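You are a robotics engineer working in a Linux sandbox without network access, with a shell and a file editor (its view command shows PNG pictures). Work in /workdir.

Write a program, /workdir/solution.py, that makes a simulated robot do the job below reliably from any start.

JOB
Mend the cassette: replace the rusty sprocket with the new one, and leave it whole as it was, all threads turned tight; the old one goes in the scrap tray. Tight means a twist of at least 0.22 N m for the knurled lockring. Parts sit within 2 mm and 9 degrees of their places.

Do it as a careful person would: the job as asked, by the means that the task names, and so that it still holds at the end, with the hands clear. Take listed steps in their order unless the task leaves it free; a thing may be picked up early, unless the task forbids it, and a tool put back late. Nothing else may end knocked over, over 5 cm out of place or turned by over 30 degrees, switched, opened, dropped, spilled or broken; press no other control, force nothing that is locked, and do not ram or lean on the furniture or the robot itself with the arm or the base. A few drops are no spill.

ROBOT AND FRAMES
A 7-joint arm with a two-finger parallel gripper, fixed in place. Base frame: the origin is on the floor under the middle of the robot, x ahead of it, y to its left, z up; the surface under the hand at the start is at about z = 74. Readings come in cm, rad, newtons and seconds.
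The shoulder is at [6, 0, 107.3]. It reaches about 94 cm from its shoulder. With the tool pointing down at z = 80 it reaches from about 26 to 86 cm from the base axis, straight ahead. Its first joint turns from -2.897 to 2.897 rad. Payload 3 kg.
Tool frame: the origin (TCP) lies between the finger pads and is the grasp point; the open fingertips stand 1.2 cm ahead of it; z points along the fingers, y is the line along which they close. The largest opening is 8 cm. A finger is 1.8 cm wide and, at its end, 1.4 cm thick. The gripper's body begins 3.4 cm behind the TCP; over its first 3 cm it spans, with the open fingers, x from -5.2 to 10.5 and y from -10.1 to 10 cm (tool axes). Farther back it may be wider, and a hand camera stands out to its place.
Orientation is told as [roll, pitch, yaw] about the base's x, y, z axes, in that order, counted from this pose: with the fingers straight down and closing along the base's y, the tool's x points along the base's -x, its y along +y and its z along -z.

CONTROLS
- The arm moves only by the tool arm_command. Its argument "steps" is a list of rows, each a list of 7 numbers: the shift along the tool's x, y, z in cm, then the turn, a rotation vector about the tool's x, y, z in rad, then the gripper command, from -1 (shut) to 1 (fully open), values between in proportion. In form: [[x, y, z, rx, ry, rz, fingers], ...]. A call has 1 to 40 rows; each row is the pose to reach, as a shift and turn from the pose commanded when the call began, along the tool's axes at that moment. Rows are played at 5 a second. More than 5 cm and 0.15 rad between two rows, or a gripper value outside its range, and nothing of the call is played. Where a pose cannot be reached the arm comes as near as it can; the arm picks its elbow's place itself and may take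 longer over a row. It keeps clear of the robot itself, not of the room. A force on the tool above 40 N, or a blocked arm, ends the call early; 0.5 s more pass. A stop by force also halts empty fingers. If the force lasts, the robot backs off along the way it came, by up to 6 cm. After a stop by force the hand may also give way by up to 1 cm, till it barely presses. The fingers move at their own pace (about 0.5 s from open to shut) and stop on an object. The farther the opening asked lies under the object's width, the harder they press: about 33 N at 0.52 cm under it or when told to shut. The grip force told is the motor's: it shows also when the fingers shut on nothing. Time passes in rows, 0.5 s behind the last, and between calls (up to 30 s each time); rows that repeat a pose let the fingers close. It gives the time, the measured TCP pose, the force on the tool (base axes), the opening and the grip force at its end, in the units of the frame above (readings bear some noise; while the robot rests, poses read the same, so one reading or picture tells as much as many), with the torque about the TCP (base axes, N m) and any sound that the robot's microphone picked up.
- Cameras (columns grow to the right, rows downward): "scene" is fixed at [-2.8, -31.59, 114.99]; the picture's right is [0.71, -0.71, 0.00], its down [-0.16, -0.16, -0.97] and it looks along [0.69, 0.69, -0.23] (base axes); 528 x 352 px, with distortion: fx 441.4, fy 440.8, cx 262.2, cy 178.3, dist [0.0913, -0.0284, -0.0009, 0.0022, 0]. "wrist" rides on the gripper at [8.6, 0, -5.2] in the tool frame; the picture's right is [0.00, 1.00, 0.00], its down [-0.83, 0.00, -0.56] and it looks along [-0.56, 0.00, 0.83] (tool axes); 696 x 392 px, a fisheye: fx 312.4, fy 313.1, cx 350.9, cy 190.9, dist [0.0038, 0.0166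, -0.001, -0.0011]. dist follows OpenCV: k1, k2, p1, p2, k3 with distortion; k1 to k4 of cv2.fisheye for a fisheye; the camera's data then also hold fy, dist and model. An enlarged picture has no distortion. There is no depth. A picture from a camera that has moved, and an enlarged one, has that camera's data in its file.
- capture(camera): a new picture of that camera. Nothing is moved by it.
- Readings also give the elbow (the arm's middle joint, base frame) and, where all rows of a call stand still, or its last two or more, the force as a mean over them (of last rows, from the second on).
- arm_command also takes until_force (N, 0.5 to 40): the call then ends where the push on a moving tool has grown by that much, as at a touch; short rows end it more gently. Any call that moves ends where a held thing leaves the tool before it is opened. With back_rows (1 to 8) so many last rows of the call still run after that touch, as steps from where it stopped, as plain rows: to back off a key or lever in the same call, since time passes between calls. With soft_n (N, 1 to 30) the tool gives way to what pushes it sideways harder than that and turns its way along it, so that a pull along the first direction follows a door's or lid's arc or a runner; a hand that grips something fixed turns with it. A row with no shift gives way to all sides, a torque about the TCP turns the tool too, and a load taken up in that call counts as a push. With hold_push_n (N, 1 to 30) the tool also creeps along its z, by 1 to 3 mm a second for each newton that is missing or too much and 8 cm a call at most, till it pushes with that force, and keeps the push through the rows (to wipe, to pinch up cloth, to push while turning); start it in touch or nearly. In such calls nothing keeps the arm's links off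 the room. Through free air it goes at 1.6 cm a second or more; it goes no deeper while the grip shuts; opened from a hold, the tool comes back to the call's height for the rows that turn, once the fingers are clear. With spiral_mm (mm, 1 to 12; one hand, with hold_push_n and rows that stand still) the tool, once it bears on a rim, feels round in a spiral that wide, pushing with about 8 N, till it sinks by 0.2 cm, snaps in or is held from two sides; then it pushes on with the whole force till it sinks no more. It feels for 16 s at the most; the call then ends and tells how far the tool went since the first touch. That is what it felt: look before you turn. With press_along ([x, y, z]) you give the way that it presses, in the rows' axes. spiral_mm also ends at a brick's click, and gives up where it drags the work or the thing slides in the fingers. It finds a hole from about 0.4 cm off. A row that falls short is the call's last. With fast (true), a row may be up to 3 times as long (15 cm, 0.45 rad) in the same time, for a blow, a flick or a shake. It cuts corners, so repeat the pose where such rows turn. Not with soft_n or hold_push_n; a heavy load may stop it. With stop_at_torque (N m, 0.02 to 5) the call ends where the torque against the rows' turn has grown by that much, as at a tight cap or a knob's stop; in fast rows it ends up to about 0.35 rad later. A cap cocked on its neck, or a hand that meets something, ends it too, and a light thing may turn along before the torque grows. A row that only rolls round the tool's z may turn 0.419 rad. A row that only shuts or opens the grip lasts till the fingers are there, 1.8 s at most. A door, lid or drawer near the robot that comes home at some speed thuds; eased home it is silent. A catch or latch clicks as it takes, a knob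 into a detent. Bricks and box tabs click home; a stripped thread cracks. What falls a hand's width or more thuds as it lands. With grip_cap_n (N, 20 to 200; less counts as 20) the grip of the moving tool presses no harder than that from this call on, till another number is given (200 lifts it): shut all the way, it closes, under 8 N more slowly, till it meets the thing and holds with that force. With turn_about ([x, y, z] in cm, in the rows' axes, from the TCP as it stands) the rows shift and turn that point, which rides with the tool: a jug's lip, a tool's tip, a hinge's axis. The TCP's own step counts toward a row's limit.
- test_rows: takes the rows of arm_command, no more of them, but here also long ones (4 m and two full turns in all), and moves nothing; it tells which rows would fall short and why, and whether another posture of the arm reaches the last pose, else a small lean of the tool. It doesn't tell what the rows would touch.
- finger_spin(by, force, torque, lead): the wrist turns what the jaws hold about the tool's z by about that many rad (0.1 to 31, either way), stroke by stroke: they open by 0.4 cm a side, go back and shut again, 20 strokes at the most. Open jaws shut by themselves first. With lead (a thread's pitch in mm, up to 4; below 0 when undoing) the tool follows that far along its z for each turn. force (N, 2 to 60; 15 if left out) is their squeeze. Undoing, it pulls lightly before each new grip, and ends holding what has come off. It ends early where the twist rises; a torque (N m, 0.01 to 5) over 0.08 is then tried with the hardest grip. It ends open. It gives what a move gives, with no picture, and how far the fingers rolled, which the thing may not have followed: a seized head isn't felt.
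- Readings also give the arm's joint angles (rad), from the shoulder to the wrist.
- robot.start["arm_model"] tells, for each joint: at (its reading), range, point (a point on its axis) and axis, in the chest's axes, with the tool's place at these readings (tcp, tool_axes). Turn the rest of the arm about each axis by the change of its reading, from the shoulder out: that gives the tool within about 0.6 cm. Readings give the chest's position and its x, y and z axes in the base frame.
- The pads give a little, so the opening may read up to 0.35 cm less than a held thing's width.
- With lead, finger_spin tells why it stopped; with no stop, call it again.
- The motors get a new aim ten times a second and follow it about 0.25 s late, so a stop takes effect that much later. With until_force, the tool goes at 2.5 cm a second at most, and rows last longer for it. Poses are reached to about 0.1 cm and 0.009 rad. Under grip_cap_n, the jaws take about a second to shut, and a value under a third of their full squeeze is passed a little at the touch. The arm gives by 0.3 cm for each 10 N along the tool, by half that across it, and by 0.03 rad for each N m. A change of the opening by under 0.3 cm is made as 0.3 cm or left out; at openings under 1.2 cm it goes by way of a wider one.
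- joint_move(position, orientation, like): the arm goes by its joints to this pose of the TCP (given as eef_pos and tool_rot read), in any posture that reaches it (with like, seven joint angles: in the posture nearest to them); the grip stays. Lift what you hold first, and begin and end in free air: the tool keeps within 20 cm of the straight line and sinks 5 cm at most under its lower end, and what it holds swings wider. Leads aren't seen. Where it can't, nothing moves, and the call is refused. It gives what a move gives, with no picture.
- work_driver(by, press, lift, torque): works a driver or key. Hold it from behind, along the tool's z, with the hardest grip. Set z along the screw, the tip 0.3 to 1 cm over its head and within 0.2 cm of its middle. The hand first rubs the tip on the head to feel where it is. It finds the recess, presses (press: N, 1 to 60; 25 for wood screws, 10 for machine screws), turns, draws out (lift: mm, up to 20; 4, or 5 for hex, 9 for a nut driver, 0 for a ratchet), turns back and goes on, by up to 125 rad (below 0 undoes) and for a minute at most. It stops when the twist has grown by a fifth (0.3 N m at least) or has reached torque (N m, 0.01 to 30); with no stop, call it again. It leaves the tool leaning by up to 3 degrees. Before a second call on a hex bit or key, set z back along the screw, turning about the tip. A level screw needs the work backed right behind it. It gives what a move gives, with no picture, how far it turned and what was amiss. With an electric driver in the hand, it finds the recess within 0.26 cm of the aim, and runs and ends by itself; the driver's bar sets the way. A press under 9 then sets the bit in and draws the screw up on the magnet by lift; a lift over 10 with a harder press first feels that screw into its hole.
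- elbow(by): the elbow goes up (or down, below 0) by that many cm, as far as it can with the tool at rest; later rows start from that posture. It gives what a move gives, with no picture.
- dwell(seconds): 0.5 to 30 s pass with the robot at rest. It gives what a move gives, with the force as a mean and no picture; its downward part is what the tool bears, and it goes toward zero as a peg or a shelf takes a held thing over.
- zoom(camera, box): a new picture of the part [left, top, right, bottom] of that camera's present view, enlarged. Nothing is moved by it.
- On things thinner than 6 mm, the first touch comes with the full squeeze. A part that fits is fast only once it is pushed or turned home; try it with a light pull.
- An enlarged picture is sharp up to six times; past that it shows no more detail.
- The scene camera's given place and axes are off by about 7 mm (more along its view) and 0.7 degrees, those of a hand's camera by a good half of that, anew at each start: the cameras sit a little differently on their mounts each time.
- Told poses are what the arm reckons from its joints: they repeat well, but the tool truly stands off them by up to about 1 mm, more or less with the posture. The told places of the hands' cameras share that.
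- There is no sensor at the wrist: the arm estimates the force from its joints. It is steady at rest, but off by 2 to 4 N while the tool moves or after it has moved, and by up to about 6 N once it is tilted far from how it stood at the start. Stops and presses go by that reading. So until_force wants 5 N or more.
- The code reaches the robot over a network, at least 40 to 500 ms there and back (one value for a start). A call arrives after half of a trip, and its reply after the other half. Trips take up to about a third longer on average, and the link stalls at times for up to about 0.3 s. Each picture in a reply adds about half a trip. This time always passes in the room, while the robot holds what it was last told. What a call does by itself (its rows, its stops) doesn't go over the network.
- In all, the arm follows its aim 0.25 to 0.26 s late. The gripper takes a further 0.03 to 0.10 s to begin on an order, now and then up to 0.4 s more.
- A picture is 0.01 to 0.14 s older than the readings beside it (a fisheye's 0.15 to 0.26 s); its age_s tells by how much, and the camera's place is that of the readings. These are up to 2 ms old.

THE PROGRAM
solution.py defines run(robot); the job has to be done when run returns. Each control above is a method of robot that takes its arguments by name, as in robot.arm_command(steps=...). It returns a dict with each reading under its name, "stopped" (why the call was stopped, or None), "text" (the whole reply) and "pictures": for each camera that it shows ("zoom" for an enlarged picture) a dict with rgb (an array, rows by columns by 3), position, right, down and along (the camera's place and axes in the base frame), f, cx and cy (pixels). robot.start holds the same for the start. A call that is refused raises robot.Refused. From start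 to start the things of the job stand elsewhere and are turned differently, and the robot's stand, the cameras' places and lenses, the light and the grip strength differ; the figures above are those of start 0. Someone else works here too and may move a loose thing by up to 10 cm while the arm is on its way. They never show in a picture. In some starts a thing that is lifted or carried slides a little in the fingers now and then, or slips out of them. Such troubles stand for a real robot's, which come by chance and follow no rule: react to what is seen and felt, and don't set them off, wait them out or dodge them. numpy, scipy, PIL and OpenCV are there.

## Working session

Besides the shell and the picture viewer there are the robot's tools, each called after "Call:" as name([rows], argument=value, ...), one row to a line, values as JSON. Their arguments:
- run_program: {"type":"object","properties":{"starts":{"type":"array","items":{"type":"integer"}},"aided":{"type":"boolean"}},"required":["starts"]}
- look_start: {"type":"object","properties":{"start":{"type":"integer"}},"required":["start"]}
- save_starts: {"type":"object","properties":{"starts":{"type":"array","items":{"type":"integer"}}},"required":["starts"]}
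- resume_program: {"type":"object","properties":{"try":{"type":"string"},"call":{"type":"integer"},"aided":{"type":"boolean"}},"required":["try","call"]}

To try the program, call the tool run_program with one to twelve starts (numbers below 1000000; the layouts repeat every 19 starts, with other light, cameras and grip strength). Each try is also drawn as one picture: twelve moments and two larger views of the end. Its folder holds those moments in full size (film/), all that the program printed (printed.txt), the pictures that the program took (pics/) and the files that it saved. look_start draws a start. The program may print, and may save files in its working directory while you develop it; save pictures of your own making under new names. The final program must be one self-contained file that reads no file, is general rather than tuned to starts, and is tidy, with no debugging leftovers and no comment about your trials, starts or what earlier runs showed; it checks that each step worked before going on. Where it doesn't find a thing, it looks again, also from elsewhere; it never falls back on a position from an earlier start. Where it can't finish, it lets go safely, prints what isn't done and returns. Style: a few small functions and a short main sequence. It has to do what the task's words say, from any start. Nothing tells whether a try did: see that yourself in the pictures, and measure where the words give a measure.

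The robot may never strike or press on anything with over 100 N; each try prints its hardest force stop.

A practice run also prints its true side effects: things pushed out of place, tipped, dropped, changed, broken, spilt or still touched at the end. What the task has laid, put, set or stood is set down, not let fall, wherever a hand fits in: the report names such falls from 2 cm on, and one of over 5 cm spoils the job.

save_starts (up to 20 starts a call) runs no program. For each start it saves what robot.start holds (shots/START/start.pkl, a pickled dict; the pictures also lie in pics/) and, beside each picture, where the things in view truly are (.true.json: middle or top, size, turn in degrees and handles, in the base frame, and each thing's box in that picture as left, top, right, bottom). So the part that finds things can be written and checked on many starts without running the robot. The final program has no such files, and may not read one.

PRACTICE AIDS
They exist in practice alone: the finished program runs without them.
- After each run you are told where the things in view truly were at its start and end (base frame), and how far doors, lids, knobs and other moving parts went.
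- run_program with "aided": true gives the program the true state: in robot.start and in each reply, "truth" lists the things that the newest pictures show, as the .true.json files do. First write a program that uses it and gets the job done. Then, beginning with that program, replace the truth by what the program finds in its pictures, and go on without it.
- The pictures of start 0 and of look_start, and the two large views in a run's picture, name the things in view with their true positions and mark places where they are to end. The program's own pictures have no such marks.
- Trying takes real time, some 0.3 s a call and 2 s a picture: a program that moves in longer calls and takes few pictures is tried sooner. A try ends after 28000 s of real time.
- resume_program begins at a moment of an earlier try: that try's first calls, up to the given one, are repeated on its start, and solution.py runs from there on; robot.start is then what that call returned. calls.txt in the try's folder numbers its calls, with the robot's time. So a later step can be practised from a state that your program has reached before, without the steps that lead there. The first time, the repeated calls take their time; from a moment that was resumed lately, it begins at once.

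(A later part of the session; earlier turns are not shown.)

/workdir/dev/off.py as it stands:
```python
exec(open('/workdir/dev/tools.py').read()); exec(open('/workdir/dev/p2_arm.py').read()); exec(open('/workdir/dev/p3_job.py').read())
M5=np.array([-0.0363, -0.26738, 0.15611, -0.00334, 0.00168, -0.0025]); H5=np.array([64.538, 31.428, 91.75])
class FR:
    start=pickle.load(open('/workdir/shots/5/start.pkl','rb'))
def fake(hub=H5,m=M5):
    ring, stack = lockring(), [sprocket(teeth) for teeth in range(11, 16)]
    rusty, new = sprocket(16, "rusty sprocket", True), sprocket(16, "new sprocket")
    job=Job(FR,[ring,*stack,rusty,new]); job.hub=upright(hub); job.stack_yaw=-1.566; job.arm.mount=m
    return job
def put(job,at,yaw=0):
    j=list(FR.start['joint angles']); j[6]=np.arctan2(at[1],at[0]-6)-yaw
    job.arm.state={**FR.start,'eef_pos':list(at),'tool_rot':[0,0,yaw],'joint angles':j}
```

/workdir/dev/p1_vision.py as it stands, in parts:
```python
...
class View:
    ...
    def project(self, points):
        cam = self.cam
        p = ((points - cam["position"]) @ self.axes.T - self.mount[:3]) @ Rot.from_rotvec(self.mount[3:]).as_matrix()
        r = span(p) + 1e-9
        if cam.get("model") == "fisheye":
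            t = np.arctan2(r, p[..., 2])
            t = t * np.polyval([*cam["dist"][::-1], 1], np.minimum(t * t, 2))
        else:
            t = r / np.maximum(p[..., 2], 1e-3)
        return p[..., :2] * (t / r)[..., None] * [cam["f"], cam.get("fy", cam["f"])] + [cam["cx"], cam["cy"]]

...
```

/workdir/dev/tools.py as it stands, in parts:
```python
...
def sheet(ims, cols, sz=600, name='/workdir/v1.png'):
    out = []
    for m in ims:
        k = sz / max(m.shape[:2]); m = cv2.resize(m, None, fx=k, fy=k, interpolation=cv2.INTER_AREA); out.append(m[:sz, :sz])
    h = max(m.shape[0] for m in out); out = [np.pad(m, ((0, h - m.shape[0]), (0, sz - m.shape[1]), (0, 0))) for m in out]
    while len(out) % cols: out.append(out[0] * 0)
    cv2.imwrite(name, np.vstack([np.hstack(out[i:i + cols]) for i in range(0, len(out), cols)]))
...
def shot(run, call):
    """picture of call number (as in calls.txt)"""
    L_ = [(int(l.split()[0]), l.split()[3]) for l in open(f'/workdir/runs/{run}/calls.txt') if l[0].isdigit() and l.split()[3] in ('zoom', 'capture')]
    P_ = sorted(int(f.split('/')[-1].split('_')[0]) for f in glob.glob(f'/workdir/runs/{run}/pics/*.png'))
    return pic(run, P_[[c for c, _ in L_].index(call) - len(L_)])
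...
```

Call:
run_program(starts=[51510,63330,74237,85868,95409,115286,135467,155646,175883,209067,247024,323221])

```text
start 51510: the program ran to its end; ended at 800 s after 346 calls; force stops 0; side effects: none; picture: runs/046_start51510/film.png
truly, at the start (base frame, cm): new sprocket middle [70.6, 14.4, 76.4], turned -90.0 degrees; fifteen tooth sprocket middle [64.6, 31.4, 88.9], turned -90.0 degrees; fourteen tooth sprocket middle [64.6, 31.4, 89.4], turned -90.0 degrees; thirteen tooth sprocket middle [64.6, 31.4, 89.8], turned -90.0 degrees; twelve tooth sprocket middle [64.6, 31.4, 90.3], turned -90.0 degrees; eleven tooth sprocket middle [64.6, 31.4, 90.8], turned -90.0 degrees; knurled lockring middle [64.6, 31.4, 91.2], turned -90.0 degrees; rusty sprocket middle [64.6, 31.4, 88.4], turned -90.0 degrees; scrap tray top [57.6, 7.4, 75.8], turned 90.0 degrees
truly, at the end (base frame, cm): new sprocket middle [64.6, 31.4, 88.4], turned -90.0 degrees; fifteen tooth sprocket middle [64.6, 31.4, 88.9], turned -90.0 degrees; fourteen tooth sprocket middle [64.6, 31.4, 89.4], turned -90.0 degrees; thirteen tooth sprocket middle [64.6, 31.4, 89.8], turned -90.0 degrees; twelve tooth sprocket middle [64.6, 31.4, 90.3], turned -90.0 degrees; eleven tooth sprocket middle [64.6, 31.4, 90.8], turned -90.0 degrees; knurled lockring middle [64.6, 31.4, 91.2], turned 73.0 degrees; rusty sprocket middle [57.7, 7.3, 76.0], turned -99.0 degrees; scrap tray top [57.6, 7.4, 75.8], turned 90.0 degrees; scrap tray middle [57.6, 7.4, 76.8], turned -90.0 degrees; rear hub in its axle vice middle [64.6, 31.4, 83.7], turned -90.0 degrees; cassette work board middle [64.6, 31.4, 75.1], turned -90.0 degrees
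lay_aside, 13-tooth sprocket: the 14-tooth sprocket comes along with it

start 63330: the program ran to its end; ended at 870 s after 326 calls; force stops 0; side effects: none; picture: runs/046_start63330/film.png
truly, at the start (base frame, cm): new sprocket middle [70.6, 14.4, 76.4], turned -90.0 degrees; fifteen tooth sprocket middle [64.6, 31.4, 88.9], turned -90.0 degrees; fourteen tooth sprocket middle [64.6, 31.4, 89.4], turned -90.0 degrees; thirteen tooth sprocket middle [64.6, 31.4, 89.8], turned -90.0 degrees; twelve tooth sprocket middle [64.6, 31.4, 90.3], turned -90.0 degrees; eleven tooth sprocket middle [64.6, 31.4, 90.8], turned -90.0 degrees; knurled lockring middle [64.6, 31.4, 91.2], turned -90.0 degrees; rusty sprocket middle [64.6, 31.4, 88.4], turned -90.0 degrees; scrap tray top [57.6, 7.4, 75.8], turned 90.0 degrees; scrap tray middle [57.6, 7.4, 76.8], turned -90.0 degrees
truly, at the end (base frame, cm): new sprocket middle [64.6, 31.4, 88.4], turned -90.0 degrees; fifteen tooth sprocket middle [64.6, 31.4, 88.9], turned -91.0 degrees; fourteen tooth sprocket middle [64.6, 31.4, 89.4], turned -91.0 degrees; thirteen tooth sprocket middle [64.6, 31.4, 89.8], turned -91.0 degrees; twelve tooth sprocket middle [64.6, 31.4, 90.3], turned -90.0 degrees; eleven tooth sprocket middle [64.6, 31.4, 90.8], turned -91.0 degrees; knurled lockring middle [64.6, 31.4, 91.2], turned 73.0 degrees; rusty sprocket middle [57.6, 7.4, 76.0], turned -100.0 degrees; scrap tray top [57.6, 7.4, 75.8], turned 90.0 degrees; scrap tray middle [57.6, 7.4, 76.8], turned -90.0 degrees; rear hub in its axle vice middle [64.6, 31.4, 83.7], turned -90.0 degrees; cassette work board middle [64.6, 31.4, 75.1], turned -90.0 degrees

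start 74237: the program ran to its end; ended at 796 s after 329 calls; force stops 0; side effects: none; picture: runs/046_start74237/film.png
truly, at the start (base frame, cm): new sprocket middle [70.6, 9.4, 76.4], turned -90.0 degrees; fifteen tooth sprocket middle [64.6, 26.4, 88.9], turned -90.0 degrees; fourteen tooth sprocket middle [64.6, 26.4, 89.4], turned -90.0 degrees; thirteen tooth sprocket middle [64.6, 26.4, 89.8], turned -90.0 degrees; twelve tooth sprocket middle [64.6, 26.4, 90.3], turned -90.0 degrees; eleven tooth sprocket middle [64.6, 26.4, 90.8], turned -90.0 degrees; knurled lockring middle [64.6, 26.4, 91.2], turned -90.0 degrees; rusty sprocket middle [64.6, 26.4, 88.4], turned -90.0 degrees; scrap tray top [57.6, 2.4, 75.8], turned 90.0 degrees
truly, at the end (base frame, cm): new sprocket middle [64.6, 26.4, 88.4], turned -90.0 degrees; fifteen tooth sprocket middle [64.6, 26.4, 88.9], turned -90.0 degrees; fourteen tooth sprocket middle [64.6, 26.4, 89.4], turned -90.0 degrees; thirteen tooth sprocket middle [64.6, 26.4, 89.8], turned -90.0 degrees; twelve tooth sprocket middle [64.6, 26.5, 90.3], turned -90.0 degrees; eleven tooth sprocket middle [64.6, 26.4, 90.8], turned -90.0 degrees; knurled lockring middle [64.6, 26.4, 91.2], turned 80.0 degrees; rusty sprocket middle [57.8, 2.4, 76.0], turned -101.0 degrees; scrap tray top [57.6, 2.4, 75.8], turned 90.0 degrees; scrap tray middle [57.6, 2.4, 76.8], turned -90.0 degrees; rear hub in its axle vice middle [64.6, 26.4, 83.7], turned -90.0 degrees; cassette work board middle [64.6, 26.4, 75.1], turned -90.0 degrees

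start 85868: the program ran to its end; ended at 856 s after 326 calls; force stops 0; side effects: none; picture: runs/046_start85868/film.png
truly, at the start (base frame, cm): new sprocket middle [70.6, 24.4, 76.4], turned -90.0 degrees; fifteen tooth sprocket middle [64.6, 41.4, 88.9], turned -90.0 degrees; fourteen tooth sprocket middle [64.6, 41.4, 89.4], turned -90.0 degrees; thirteen tooth sprocket middle [64.6, 41.4, 89.8], turned -90.0 degrees; twelve tooth sprocket middle [64.6, 41.4, 90.3], turned -90.0 degrees; eleven tooth sprocket middle [64.6, 41.4, 90.8], turned -90.0 degrees; knurled lockring middle [64.6, 41.4, 91.2], turned -90.0 degrees; rusty sprocket middle [64.6, 41.4, 88.4], turned -90.0 degrees; scrap tray top [57.6, 17.4, 75.8], turned 90.0 degrees; scrap tray middle [57.6, 17.4, 76.8], turned -90.0 degrees
truly, at the end (base frame, cm): new sprocket middle [64.5, 41.4, 88.4], turned -90.0 degrees; fifteen tooth sprocket middle [64.6, 41.4, 88.9], turned -90.0 degrees; fourteen tooth sprocket middle [64.6, 41.5, 89.4], turned -90.0 degrees; thirteen tooth sprocket middle [64.6, 41.5, 89.8], turned -90.0 degrees; twelve tooth sprocket middle [64.6, 41.5, 90.3], turned -90.0 degrees; eleven tooth sprocket middle [64.6, 41.5, 90.8], turned -90.0 degrees; knurled lockring middle [64.6, 41.4, 91.2], turned 84.0 degrees; rusty sprocket middle [57.7, 17.5, 76.0], turned -100.0 degrees; scrap tray top [57.6, 17.4, 75.8], turned 90.0 degrees; scrap tray middle [57.6, 17.4, 76.8], turned -90.0 degrees; rear hub in its axle vice middle [64.6, 41.4, 83.7], turned -90.0 degrees; cassette work board middle [64.6, 41.4, 75.1], turned -90.0 degrees

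start 95409: the program ran to its end; ended at 805 s after 356 calls; force stops 0; side effects: none; picture: runs/046_start95409/film.png
truly, at the start (base frame, cm): new sprocket middle [80.6, 14.4, 76.4], turned -90.0 degrees; fifteen tooth sprocket middle [74.6, 31.4, 88.9], turned -90.0 degrees; fourteen tooth sprocket middle [74.6, 31.4, 89.4], turned -90.0 degrees; thirteen tooth sprocket middle [74.6, 31.4, 89.8], turned -90.0 degrees; twelve tooth sprocket middle [74.6, 31.4, 90.3], turned -90.0 degrees; eleven tooth sprocket middle [74.6, 31.4, 90.8], turned -90.0 degrees; knurled lockring middle [74.6, 31.4, 91.2], turned -90.0 degrees; rusty sprocket middle [74.6, 31.4, 88.4], turned -90.0 degrees; scrap tray top [67.6, 7.4, 75.8], turned 90.0 degrees
truly, at the end (base frame, cm): new sprocket middle [74.6, 31.4, 88.4], turned -90.0 degrees; fifteen tooth sprocket middle [74.6, 31.4, 88.9], turned -90.0 degrees; fourteen tooth sprocket middle [74.6, 31.4, 89.4], turned -90.0 degrees; thirteen tooth sprocket middle [74.6, 31.4, 89.8], turned -90.0 degrees; twelve tooth sprocket middle [74.6, 31.4, 90.3], turned -90.0 degrees; eleven tooth sprocket middle [74.6, 31.4, 90.8], turned -90.0 degrees; knurled lockring middle [74.6, 31.4, 91.2], turned 83.0 degrees; rusty sprocket middle [67.4, 7.4, 76.0], turned -101.0 degrees; scrap tray top [67.6, 7.4, 75.8], turned 90.0 degrees; scrap tray middle [67.6, 7.4, 76.8], turned -90.0 degrees; rear hub in its axle vice middle [74.6, 31.4, 83.7], turned -90.0 degrees; cassette work board middle [74.6, 31.4, 75.1], turned -90.0 degrees; cassette leaflet middle [102.0, 27.4, 87.3], turned -91.0 degrees
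lay_aside, 14-tooth sprocket: the 15-tooth sprocket comes along with it
lay_aside, 14-tooth sprocket: the 15-tooth sprocket comes along with it
lay_aside, 14-tooth sprocket: the 15-tooth sprocket comes along with it

start 115286: the program ran to its end; ended at 910 s after 331 calls; force stops 0; side effects: none; picture: runs/046_start115286/film.png
truly, at the start (base frame, cm): new sprocket middle [70.6, 14.4, 76.4], turned -90.0 degrees; fifteen tooth sprocket middle [64.6, 31.4, 88.9], turned -90.0 degrees; fourteen tooth sprocket middle [64.6, 31.4, 89.4], turned -90.0 degrees; thirteen tooth sprocket middle [64.6, 31.4, 89.8], turned -90.0 degrees; twelve tooth sprocket middle [64.6, 31.4, 90.3], turned -90.0 degrees; eleven tooth sprocket middle [64.6, 31.4, 90.8], turned -90.0 degrees; knurled lockring middle [64.6, 31.4, 91.2], turned -90.0 degrees; rusty sprocket middle [64.6, 31.4, 88.4], turned -90.0 degrees; scrap tray top [57.6, 7.4, 75.8], turned 90.0 degrees
truly, at the end (base frame, cm): new sprocket middle [64.6, 31.4, 88.4], turned -90.0 degrees; fifteen tooth sprocket middle [64.6, 31.4, 88.9], turned -90.0 degrees; fourteen tooth sprocket middle [64.6, 31.4, 89.4], turned -90.0 degrees; thirteen tooth sprocket middle [64.6, 31.4, 89.8], turned -90.0 degrees; twelve tooth sprocket middle [64.6, 31.4, 90.3], turned -90.0 degrees; eleven tooth sprocket middle [64.6, 31.4, 90.8], turned -90.0 degrees; knurled lockring middle [64.6, 31.4, 91.2], turned 77.0 degrees; rusty sprocket middle [57.7, 7.5, 76.0], turned -100.0 degrees; scrap tray top [57.6, 7.4, 75.8], turned 90.0 degrees; scrap tray middle [57.6, 7.4, 76.8], turned -90.0 degrees; rear hub in its axle vice middle [64.6, 31.4, 83.7], turned -90.0 degrees; cassette work board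 middle [64.6, 31.4, 75.1], turned -90.0 degrees

start 135467: the program ran to its end; ended at 847 s after 336 calls; force stops 0; side effects: none; picture: runs/046_start135467/film.png
truly, at the start (base frame, cm): new sprocket middle [70.6, 14.4, 76.4], turned -90.0 degrees; fifteen tooth sprocket middle [64.6, 31.4, 88.9], turned -90.0 degrees; fourteen tooth sprocket middle [64.6, 31.4, 89.4], turned -90.0 degrees; thirteen tooth sprocket middle [64.6, 31.4, 89.8], turned -90.0 degrees; twelve tooth sprocket middle [64.6, 31.4, 90.3], turned -90.0 degrees; eleven tooth sprocket middle [64.6, 31.4, 90.8], turned -90.0 degrees; knurled lockring middle [64.6, 31.4, 91.2], turned -90.0 degrees; rusty sprocket middle [64.6, 31.4, 88.4], turned -90.0 degrees; scrap tray top [57.6, 7.4, 75.8], turned 90.0 degrees; rear hub in its axle vice middle [64.6, 31.4, 83.7], turned -90.0 degrees; scrap tray middle [57.6, 7.4, 76.8], turned -90.0 degrees; cassette work board middle [64.6, 31.4, 75.1], turned -90.0 degrees
truly, at the end (base frame, cm): new sprocket middle [64.6, 31.4, 88.4], turned -90.0 degrees; fifteen tooth sprocket middle [64.6, 31.4, 88.9], turned -90.0 degrees; fourteen tooth sprocket middle [64.6, 31.4, 89.4], turned -90.0 degrees; thirteen tooth sprocket middle [64.6, 31.4, 89.8], turned -90.0 degrees; twelve tooth sprocket middle [64.6, 31.4, 90.3], turned -90.0 degrees; eleven tooth sprocket middle [64.6, 31.4, 90.8], turned -90.0 degrees; knurled lockring middle [64.6, 31.4, 91.2], turned 75.0 degrees; rusty sprocket middle [57.7, 7.4, 76.0], turned -100.0 degrees; scrap tray top [57.6, 7.4, 75.8], turned 90.0 degrees; scrap tray middle [57.6, 7.4, 76.8], turned -90.0 degrees; rear hub in its axle vice middle [64.6, 31.4, 83.7], turned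 -90.0 degrees; cassette work board middle [64.6, 31.4, 75.1], turned -90.0 degrees

start 155646: the program ran to its end; ended at 845 s after 348 calls; force stops 0; side effects: none; picture: runs/046_start155646/film.png
truly, at the start (base frame, cm): new sprocket middle [70.6, 14.4, 76.4], turned -90.0 degrees; fifteen tooth sprocket middle [64.6, 31.4, 88.9], turned -90.0 degrees; fourteen tooth sprocket middle [64.6, 31.4, 89.4], turned -90.0 degrees; thirteen tooth sprocket middle [64.6, 31.4, 89.8], turned -90.0 degrees; twelve tooth sprocket middle [64.6, 31.4, 90.3], turned -90.0 degrees; eleven tooth sprocket middle [64.6, 31.4, 90.8], turned -90.0 degrees; knurled lockring middle [64.6, 31.4, 91.2], turned -90.0 degrees; rusty sprocket middle [64.6, 31.4, 88.4], turned -90.0 degrees; scrap tray top [57.6, 7.4, 75.8], turned 90.0 degrees; scrap tray middle [57.6, 7.4, 76.8], turned -90.0 degrees
truly, at the end (base frame, cm): new sprocket middle [64.6, 31.4, 88.4], turned -90.0 degrees; fifteen tooth sprocket middle [64.6, 31.4, 88.9], turned -90.0 degrees; fourteen tooth sprocket middle [64.6, 31.5, 89.4], turned -90.0 degrees; thirteen tooth sprocket middle [64.6, 31.4, 89.8], turned -90.0 degrees; twelve tooth sprocket middle [64.6, 31.4, 90.3], turned -90.0 degrees; eleven tooth sprocket middle [64.6, 31.4, 90.8], turned -90.0 degrees; knurled lockring middle [64.6, 31.4, 91.2], turned 81.0 degrees; rusty sprocket middle [57.6, 7.4, 76.0], turned -100.0 degrees; scrap tray top [57.6, 7.4, 75.8], turned 90.0 degrees; scrap tray middle [57.6, 7.4, 76.8], turned -90.0 degrees; rear hub in its axle vice middle [64.6, 31.4, 83.7], turned -90.0 degrees; cassette work board middle [64.6, 31.4, 75.1], turned -90.0 degrees
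slide_on, 15-tooth sprocket: the 15-tooth sprocket is no longer where it was seen

start 175883: the program ran to its end; ended at 779 s after 321 calls; force stops 0; side effects: none; picture: runs/046_start175883/film.png
truly, at the start (base frame, cm): new sprocket middle [70.6, 14.4, 76.4], turned -90.0 degrees; fifteen tooth sprocket middle [64.6, 31.4, 88.9], turned -90.0 degrees; fourteen tooth sprocket middle [64.6, 31.4, 89.4], turned -90.0 degrees; thirteen tooth sprocket middle [64.6, 31.4, 89.8], turned -90.0 degrees; twelve tooth sprocket middle [64.6, 31.4, 90.3], turned -90.0 degrees; eleven tooth sprocket middle [64.6, 31.4, 90.8], turned -90.0 degrees; knurled lockring middle [64.6, 31.4, 91.2], turned -90.0 degrees; rusty sprocket middle [64.6, 31.4, 88.4], turned -90.0 degrees; scrap tray top [57.6, 7.4, 75.8], turned 90.0 degrees
truly, at the end (base frame, cm): new sprocket middle [64.6, 31.4, 88.4], turned -90.0 degrees; fifteen tooth sprocket middle [64.6, 31.4, 88.9], turned -90.0 degrees; fourteen tooth sprocket middle [64.6, 31.4, 89.4], turned -90.0 degrees; thirteen tooth sprocket middle [64.6, 31.4, 89.8], turned -90.0 degrees; twelve tooth sprocket middle [64.6, 31.4, 90.3], turned -90.0 degrees; eleven tooth sprocket middle [64.6, 31.4, 90.8], turned -90.0 degrees; knurled lockring middle [64.6, 31.4, 91.2], turned 74.0 degrees; rusty sprocket middle [57.7, 7.3, 76.0], turned -100.0 degrees; scrap tray top [57.6, 7.4, 75.8], turned 90.0 degrees; scrap tray middle [57.6, 7.4, 76.8], turned -90.0 degrees; rear hub in its axle vice middle [64.6, 31.4, 83.7], turned -90.0 degrees; cassette work board middle [64.6, 31.4, 75.1], turned -90.0 degrees

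start 209067: the program ran to its end; ended at 793 s after 339 calls; force stops 0; side effects: none; picture: runs/046_start209067/film.png
truly, at the start (base frame, cm): new sprocket middle [80.6, 14.4, 76.4], turned -90.0 degrees; fifteen tooth sprocket middle [74.6, 31.4, 88.9], turned -90.0 degrees; fourteen tooth sprocket middle [74.6, 31.4, 89.4], turned -90.0 degrees; thirteen tooth sprocket middle [74.6, 31.4, 89.8], turned -90.0 degrees; twelve tooth sprocket middle [74.6, 31.4, 90.3], turned -90.0 degrees; eleven tooth sprocket middle [74.6, 31.4, 90.8], turned -90.0 degrees; knurled lockring middle [74.6, 31.4, 91.2], turned -90.0 degrees; rusty sprocket middle [74.6, 31.4, 88.4], turned -90.0 degrees; scrap tray top [67.6, 7.4, 75.8], turned 90.0 degrees
truly, at the end (base frame, cm): new sprocket middle [74.6, 31.5, 88.4], turned -89.0 degrees; fifteen tooth sprocket middle [74.5, 31.5, 88.9], turned -89.0 degrees; fourteen tooth sprocket middle [74.5, 31.5, 89.4], turned -89.0 degrees; thirteen tooth sprocket middle [74.5, 31.4, 89.8], turned -90.0 degrees; twelve tooth sprocket middle [74.5, 31.4, 90.3], turned -90.0 degrees; eleven tooth sprocket middle [74.5, 31.4, 90.8], turned -90.0 degrees; knurled lockring middle [74.6, 31.4, 91.2], turned 79.0 degrees; rusty sprocket middle [67.6, 7.4, 76.0], turned -101.0 degrees; scrap tray top [67.6, 7.4, 75.8], turned 90.0 degrees; scrap tray middle [67.6, 7.4, 76.8], turned -90.0 degrees; rear hub in its axle vice middle [74.6, 31.4, 83.7], turned -90.0 degrees; cassette work board middle [74.6, 31.4, 75.1], turned -90.0 degrees; cassette leaflet middle [102.0, 27.5, 87.3], turned -91.0 degrees
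lay_aside, 15-tooth sprocket: the rusty sprocket comes along with it

start 247024: the program ran to its end; ended at 877 s after 349 calls; force stops 0; side effects: none; picture: runs/046_start247024/film.png
truly, at the start (base frame, cm): new sprocket middle [70.6, 14.4, 76.4], turned -90.0 degrees; fifteen tooth sprocket middle [64.6, 31.4, 88.9], turned -90.0 degrees; fourteen tooth sprocket middle [64.6, 31.4, 89.4], turned -90.0 degrees; thirteen tooth sprocket middle [64.6, 31.4, 89.8], turned -90.0 degrees; twelve tooth sprocket middle [64.6, 31.4, 90.3], turned -90.0 degrees; eleven tooth sprocket middle [64.6, 31.4, 90.8], turned -90.0 degrees; knurled lockring middle [64.6, 31.4, 91.2], turned -90.0 degrees; rusty sprocket middle [64.6, 31.4, 88.4], turned -90.0 degrees; scrap tray top [57.6, 7.4, 75.8], turned 90.0 degrees; scrap tray middle [57.6, 7.4, 76.8], turned -90.0 degrees; rear hub in its axle vice middle [64.6, 31.4, 83.7], turned -90.0 degrees
truly, at the end (base frame, cm): new sprocket middle [64.6, 31.4, 88.4], turned -90.0 degrees; fifteen tooth sprocket middle [64.6, 31.4, 88.9], turned -90.0 degrees; fourteen tooth sprocket middle [64.6, 31.4, 89.4], turned -90.0 degrees; thirteen tooth sprocket middle [64.6, 31.4, 89.8], turned -90.0 degrees; twelve tooth sprocket middle [64.6, 31.4, 90.3], turned -90.0 degrees; eleven tooth sprocket middle [64.6, 31.4, 90.8], turned -90.0 degrees; knurled lockring middle [64.6, 31.4, 91.2], turned 78.0 degrees; rusty sprocket middle [57.7, 7.4, 76.0], turned -100.0 degrees; scrap tray top [57.6, 7.4, 75.8], turned 90.0 degrees; scrap tray middle [57.6, 7.4, 76.8], turned -90.0 degrees; rear hub in its axle vice middle [64.6, 31.4, 83.7], turned -90.0 degrees; cassette work board middle [64.6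, 31.4, 75.1], turned -90.0 degrees
slide_on, 11-tooth sprocket: the 11-tooth sprocket is no longer where it was seen

start 323221: the program ran to its end; ended at 7162 s after 1310 calls; force stops 0; side effects: sprocket worn on the floor; sprocket worn was dropped, not set down; picture: runs/046_start323221/film.png
truly, at the start (base frame, cm): new sprocket middle [75.6, 9.4, 76.4], turned -90.0 degrees; fifteen tooth sprocket middle [69.6, 26.4, 88.9], turned -90.0 degrees; fourteen tooth sprocket middle [69.6, 26.4, 89.4], turned -90.0 degrees; thirteen tooth sprocket middle [69.6, 26.4, 89.8], turned -90.0 degrees; twelve tooth sprocket middle [69.6, 26.4, 90.3], turned -90.0 degrees; eleven tooth sprocket middle [69.6, 26.4, 90.8], turned -90.0 degrees; knurled lockring middle [69.6, 26.4, 91.2], turned -90.0 degrees; rusty sprocket middle [69.6, 26.4, 88.4], turned -90.0 degrees; scrap tray top [62.6, 2.4, 75.8], turned 90.0 degrees; scrap tray middle [62.6, 2.4, 76.8], turned -90.0 degrees
truly, at the end (base frame, cm): new sprocket middle [75.6, 9.4, 76.4], turned -90.0 degrees; fifteen tooth sprocket middle [64.2, 13.7, 75.6], turned 32.0 degrees; fourteen tooth sprocket middle [57.4, 43.5, 75.6], turned -100.0 degrees; thirteen tooth sprocket middle [57.2, 35.3, 75.6], turned -100.0 degrees; twelve tooth sprocket middle [57.0, 27.4, 75.6], turned -100.0 degrees; eleven tooth sprocket middle [56.6, 20.1, 75.6], turned -102.0 degrees; knurled lockring middle [56.2, 13.0, 76.0], turned 87.0 degrees; scrap tray top [62.6, 2.4, 75.8], turned 90.0 degrees; scrap tray middle [62.6, 2.4, 76.8], turned -90.0 degrees; rear hub in its axle vice middle [69.6, 26.4, 83.7], turned -90.0 degrees
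lay_aside, 11-tooth sprocket: stopped in row 26: the held thing left the tool; the commanded pose is now the measured one
lay_aside, 12-tooth sprocket: stopped in row 22: the held thing left the tool; the commanded pose is now the measured one
lay_aside, 15-tooth sprocket: the rusty sprocket comes along with it
lay_aside, 15-tooth sprocket: stopped in row 13: the held thing left the tool; the commanded pose is now the measured one
lay_aside, 15-tooth sprocket: the fingers met something beside the 15-tooth sprocket
scrap, rusty sprocket: stopped in row 6: the held thing left the tool; the commanded pose is now the measured one
scrap, rusty sprocket: the fingers met something beside the rusty sprocket
scrap, rusty sprocket: stopped in row 6: the held thing left the tool; the commanded pose is now the measured one
scrap, rusty sprocket: the rusty sprocket is not in sight
scrap, rusty sprocket: the rusty sprocket is not in sight
scrap, rusty sprocket: the rusty sprocket is not in sight
scrap, rusty sprocket: the rusty sprocket is not in sight
scrap, rusty sprocket: the rusty sprocket is not in sight
scrap, rusty sprocket: the rusty sprocket is not in sight
scrap, rusty sprocket: the rusty sprocket is not in sight
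scrap, rusty sprocket: the rusty sprocket is not in sight
scrap, rusty sprocket: the rusty sprocket is not in sight
Not done: scrap, rusty sprocket
Not done: slide_on, new sprocket
Not done: slide_on, 15-tooth sprocket
Not done: slide_on, 14-tooth sprocket
Not done: slide_on, 13-tooth sprocket
Not done: slide_on, 12-tooth sprocket
Not done: slide_on, 11-tooth sprocket
Not done: screw_on, lockring
Not done: scrap, rusty sprocket
```

```bash
cd /workdir; cat runs/046_start323221/printed.txt | head -5 | cut -c1-100; awk '$1+0>=130 && $1+0<=235 {printf "%s:%s:%s ", $1,$2,substr($4,1,3)}' runs/046_start323221/calls.txt; echo; cat dev/tools.py | head -40
```

```text
lay_aside, 11-tooth sprocket: stopped in row 26: the held thing left the tool; the commanded pose is
lay_aside, 12-tooth sprocket: stopped in row 22: the held thing left the tool; the commanded pose is
lay_aside, 15-tooth sprocket: the rusty sprocket comes along with it
lay_aside, 15-tooth sprocket: stopped in row 13: the held thing left the tool; the commanded pose is
lay_aside, 15-tooth sprocket: the fingers met something beside the 15-tooth sprocket
130:331.3:arm 131:333.1:arm 132:334.4:arm 133:336.2:arm 134:336.5:zoo 135:339.8:arm 136:342.0:arm 137:342.2:cap 138:344.8:arm 139:345.1:cap 140:353.9:arm 141:357.5:arm 142:359.0:arm 143:360.5:arm 144:362.5:arm 145:365.2:arm 146:365.6:zoo 147:367.2:arm 148:370.1:arm 149:371.9:arm 150:374.0:arm 151:375.8:arm 152:376.1:zoo 153:378.5:arm 154:379.7:arm 155:381.2:arm 156:382.2:arm 157:383.8:arm 158:384.0:zoo 159:385.6:arm 160:388.5:arm 161:390.3:arm 162:391.7:arm 163:393.4:arm 164:393.7:zoo 165:397.2:arm 166:399.4:arm 167:399.7:cap 168:403.1:arm 169:404.7:arm 170:406.3:arm 171:408.7:arm 172:414.9:arm 173:415.1:zoo 174:431.7:arm 175:433.7:arm 176:434.0:zoo 177:452.0:arm 178:452.3:zoo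 179:461.9:arm 180:470.2:arm 181:470.5:zoo 182:472.7:arm 183:473.9:arm 184:475.3:arm 185:477.3:arm 186:479.3:arm 187:485.5:arm 188:485.8:zoo 189:488.6:arm 190:490.6:arm 191:498.9:arm 192:499.2:zoo 193:501.3:arm 194:502.3:arm 195:503.7:arm 196:505.9:arm 197:508.5:arm 198:508.8:cap 199:512.6:arm 200:512.9:cap 201:514.0:arm 202:522.6:arm 203:525.5:arm 204:526.8:arm 205:528.4:arm 206:530.4:arm 207:534.0:arm 208:534.2:zoo 209:535.8:arm 210:539.0:arm 211:540.7:arm 212:541.7:arm 213:542.7:arm 214:543.6:arm 215:544.6:arm 216:546.0:arm 217:550.4:arm 218:552.3:arm 219:553.7:arm 220:555.2:arm 221:557.4:arm 222:557.7:cap 223:560.2:arm 224:560.4:zoo 225:578.6:arm 226:584.9:arm 227:585.3:zoo 228:601.6:arm 229:605.1:arm 230:605.3:zoo 231:623.6:arm 232:623.8:zoo 233:642.4:arm 234:642.8:cap 235:646.5:arm 
import sys, re, json, glob, pickle, time
exec(open('/workdir/dev/p1_vision.py').read())
def pic(run, n):
    f = glob.glob(f'/workdir/runs/{run}/pics/{n:03d}_*.png')[-1]; c = json.load(open(f[:-3] + 'json'))
    c = {k: np.array(v) if isinstance(v, list) else v for k, v in c.items()}; c['rgb'] = cv2.imread(f)[..., ::-1].copy(); return c
def mount(run):
    l = [x for x in open(f'/workdir/runs/{run}/log.txt') if 'mount_from' in x][-1]
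    return [np.array(v) for v in eval(l.split('->')[1])]
def sh(p): return f'{p.at.round(3)} yaw {np.degrees(p.yaw):.1f} tilt {np.degrees(p.tilt):.1f} sc {p.score:.2f}'
def draw(v, outline, pose, im=None, col=(0, 255, 255)):
    im = v.cam['rgb'][..., ::-1].copy() if im is None else im
    for p in v.project(pose.at + pose.rot.apply(outline.points)): cv2.circle(im, tuple(p.round().astype(int)), 1, col, -1)
    return im
def sheet(ims, cols, sz=600, name='/workdir/v1.png'):
    out = []
    for m in ims:
        k = sz / max(m.shape[:2]); m = cv2.resize(m, None, fx=k, fy=k, interpolation=cv2.INTER_AREA); out.append(m[:sz, :sz])
    h = max(m.shape[0] for m in out); out = [np.pad(m, ((0, h - m.shape[0]), (0, sz - m.shape[1]), (0, 0))) for m in out]
    while len(out) % cols: out.append(out[0] * 0)
    cv2.imwrite(name, np.vstack([np.hstack(out[i:i + cols]) for i in range(0, len(out), cols)]))
def L(p): return pickle.load(open(f'/workdir/runs/{p}.pkl', 'rb'))
def shot(run, call):
    """picture of call number (as in calls.txt)"""
    L_ = [(int(l.split()[0]), l.split()[3]) for l in open(f'/workdir/runs/{run}/calls.txt') if l[0].isdigit() and l.split()[3] in ('zoom', 'capture')]
    P_ = sorted(int(f.split('/')[-1].split('_')[0]) for f in glob.glob(f'/workdir/runs/{run}/pics/*.png'))
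    return pic(run, P_[[c for c, _ in L_].index(call) - len(L_)])
M29 = np.array([0.44012, 0.05305, 0.31559, -0.00022, 0.00084, 0.00292]); H29 = np.array([74.6, 31.406, 91.75])
```

View /workdir/runs/046_start323221/film.png

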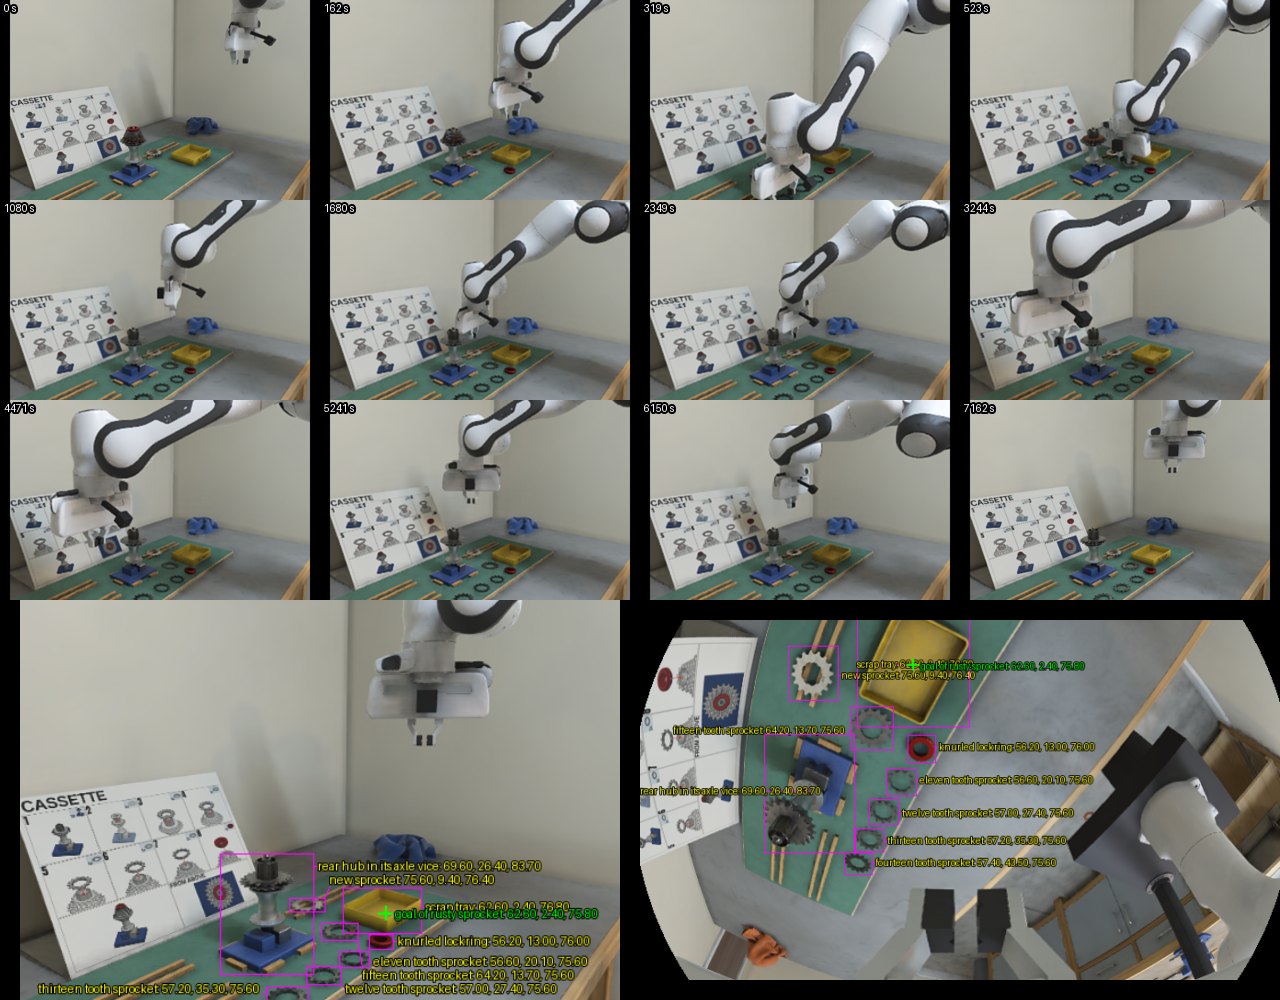

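```bash
cd /workdir; awk '$1+0>=235 && $1+0<=300 {printf "%s:%s:%s ", $1,$2,substr($4,1,3)}' runs/046_start323221/calls.txt; echo; python3 - <<'E'
exec(open('/workdir/dev/data.py').read())
run='046_start323221'
ns=[int(l.split()[0]) for l in open(f'/workdir/runs/{run}/calls.txt') if l[0].isdigit() and l.split()[3] in('zoom','capture')]
ns=[n for n in ns if 220<=n<=290][:25]
ims=[]
for n in ns:
    c=shot(run,n); im=c['rgb'][...,::-1].copy(); k=im.shape[1]/400
    cv2.putText(im,str(n),(5,int(30*k)),0,k,(0,255,255),int(2*k)); ims.append(im); print(n,np.round(c['position'],1),end='; ')
sheet(ims,5,380)
E
```

```text
235:646.5:arm 236:652.9:arm 237:653.2:zoo 238:669.5:arm 239:671.3:arm 240:671.7:zoo 241:690.8:arm 242:691.1:zoo 243:709.9:arm 244:710.1:cap 245:715.7:arm 246:715.9:cap 247:720.3:arm 248:720.6:cap 249:727.3:arm 250:727.5:cap 251:733.1:arm 252:739.5:arm 253:739.8:zoo 254:756.2:arm 255:758.4:arm 256:758.7:zoo 257:777.5:arm 258:777.9:zoo 259:794.9:arm 260:795.1:cap 261:799.2:arm 262:802.6:arm 263:802.8:cap 264:806.1:arm 265:811.6:arm 266:811.9:zoo 267:814.4:arm 268:815.8:arm 269:824.1:arm 270:824.4:zoo 271:826.5:arm 272:827.6:arm 273:829.2:arm 274:831.2:arm 275:834.1:arm 276:834.4:cap 277:836.9:arm 278:837.1:zoo 279:853.2:arm 280:859.4:arm 281:859.6:zoo 282:864.1:arm 283:864.4:zoo 284:866.4:arm 285:867.8:arm 286:870.0:arm 287:871.9:arm 288:873.3:arm 289:874.7:arm 290:876.3:arm 291:876.6:cap 292:879.0:arm 293:879.3:zoo 294:894.2:arm 295:900.6:arm 296:900.8:zoo 297:916.4:arm 298:918.2:arm 299:918.4:zoo 300:938.1:arm 
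222 [ 45.    2.4 104. ]; 224 [ 54.    2.4 101. ]; 227 [60.8  5.6 88.5]; 230 [ 59.9  14.3 104.1]; 232 [ 62.5  12.9 104. ]; 234 [ 49.   26.5 101. ]; 237 [68.   7.2 88.5]; 240 [ 73.5   8.6 104. ]; 242 [ 77.4   7.5 104.1]; 244 [ 53.    2.5 101.1]; 246 [ 51.   48.4 101. ]; 248 [ 31.1  26.4 101. ]; 250 [ 82.2  31.3 104. ]; 253 [57.   9.4 88.5]; 256 [ 62.7  14.1 104.1]; 258 [ 65.2  12.8 104. ]; 260 [ 82.3  19.2 104. ]; 263 [ 49.1  26.5 101.1]; 266 [57.2 11.9 90.1]; 270 [60.5  9.4 82.8]; 276 [ 45.1   2.4 104. ]; 278 [ 54.1   2.5 101.1]; 281 [54.6 12.9 87.3]; 283 [55.4 13.2 82.3]; 
```

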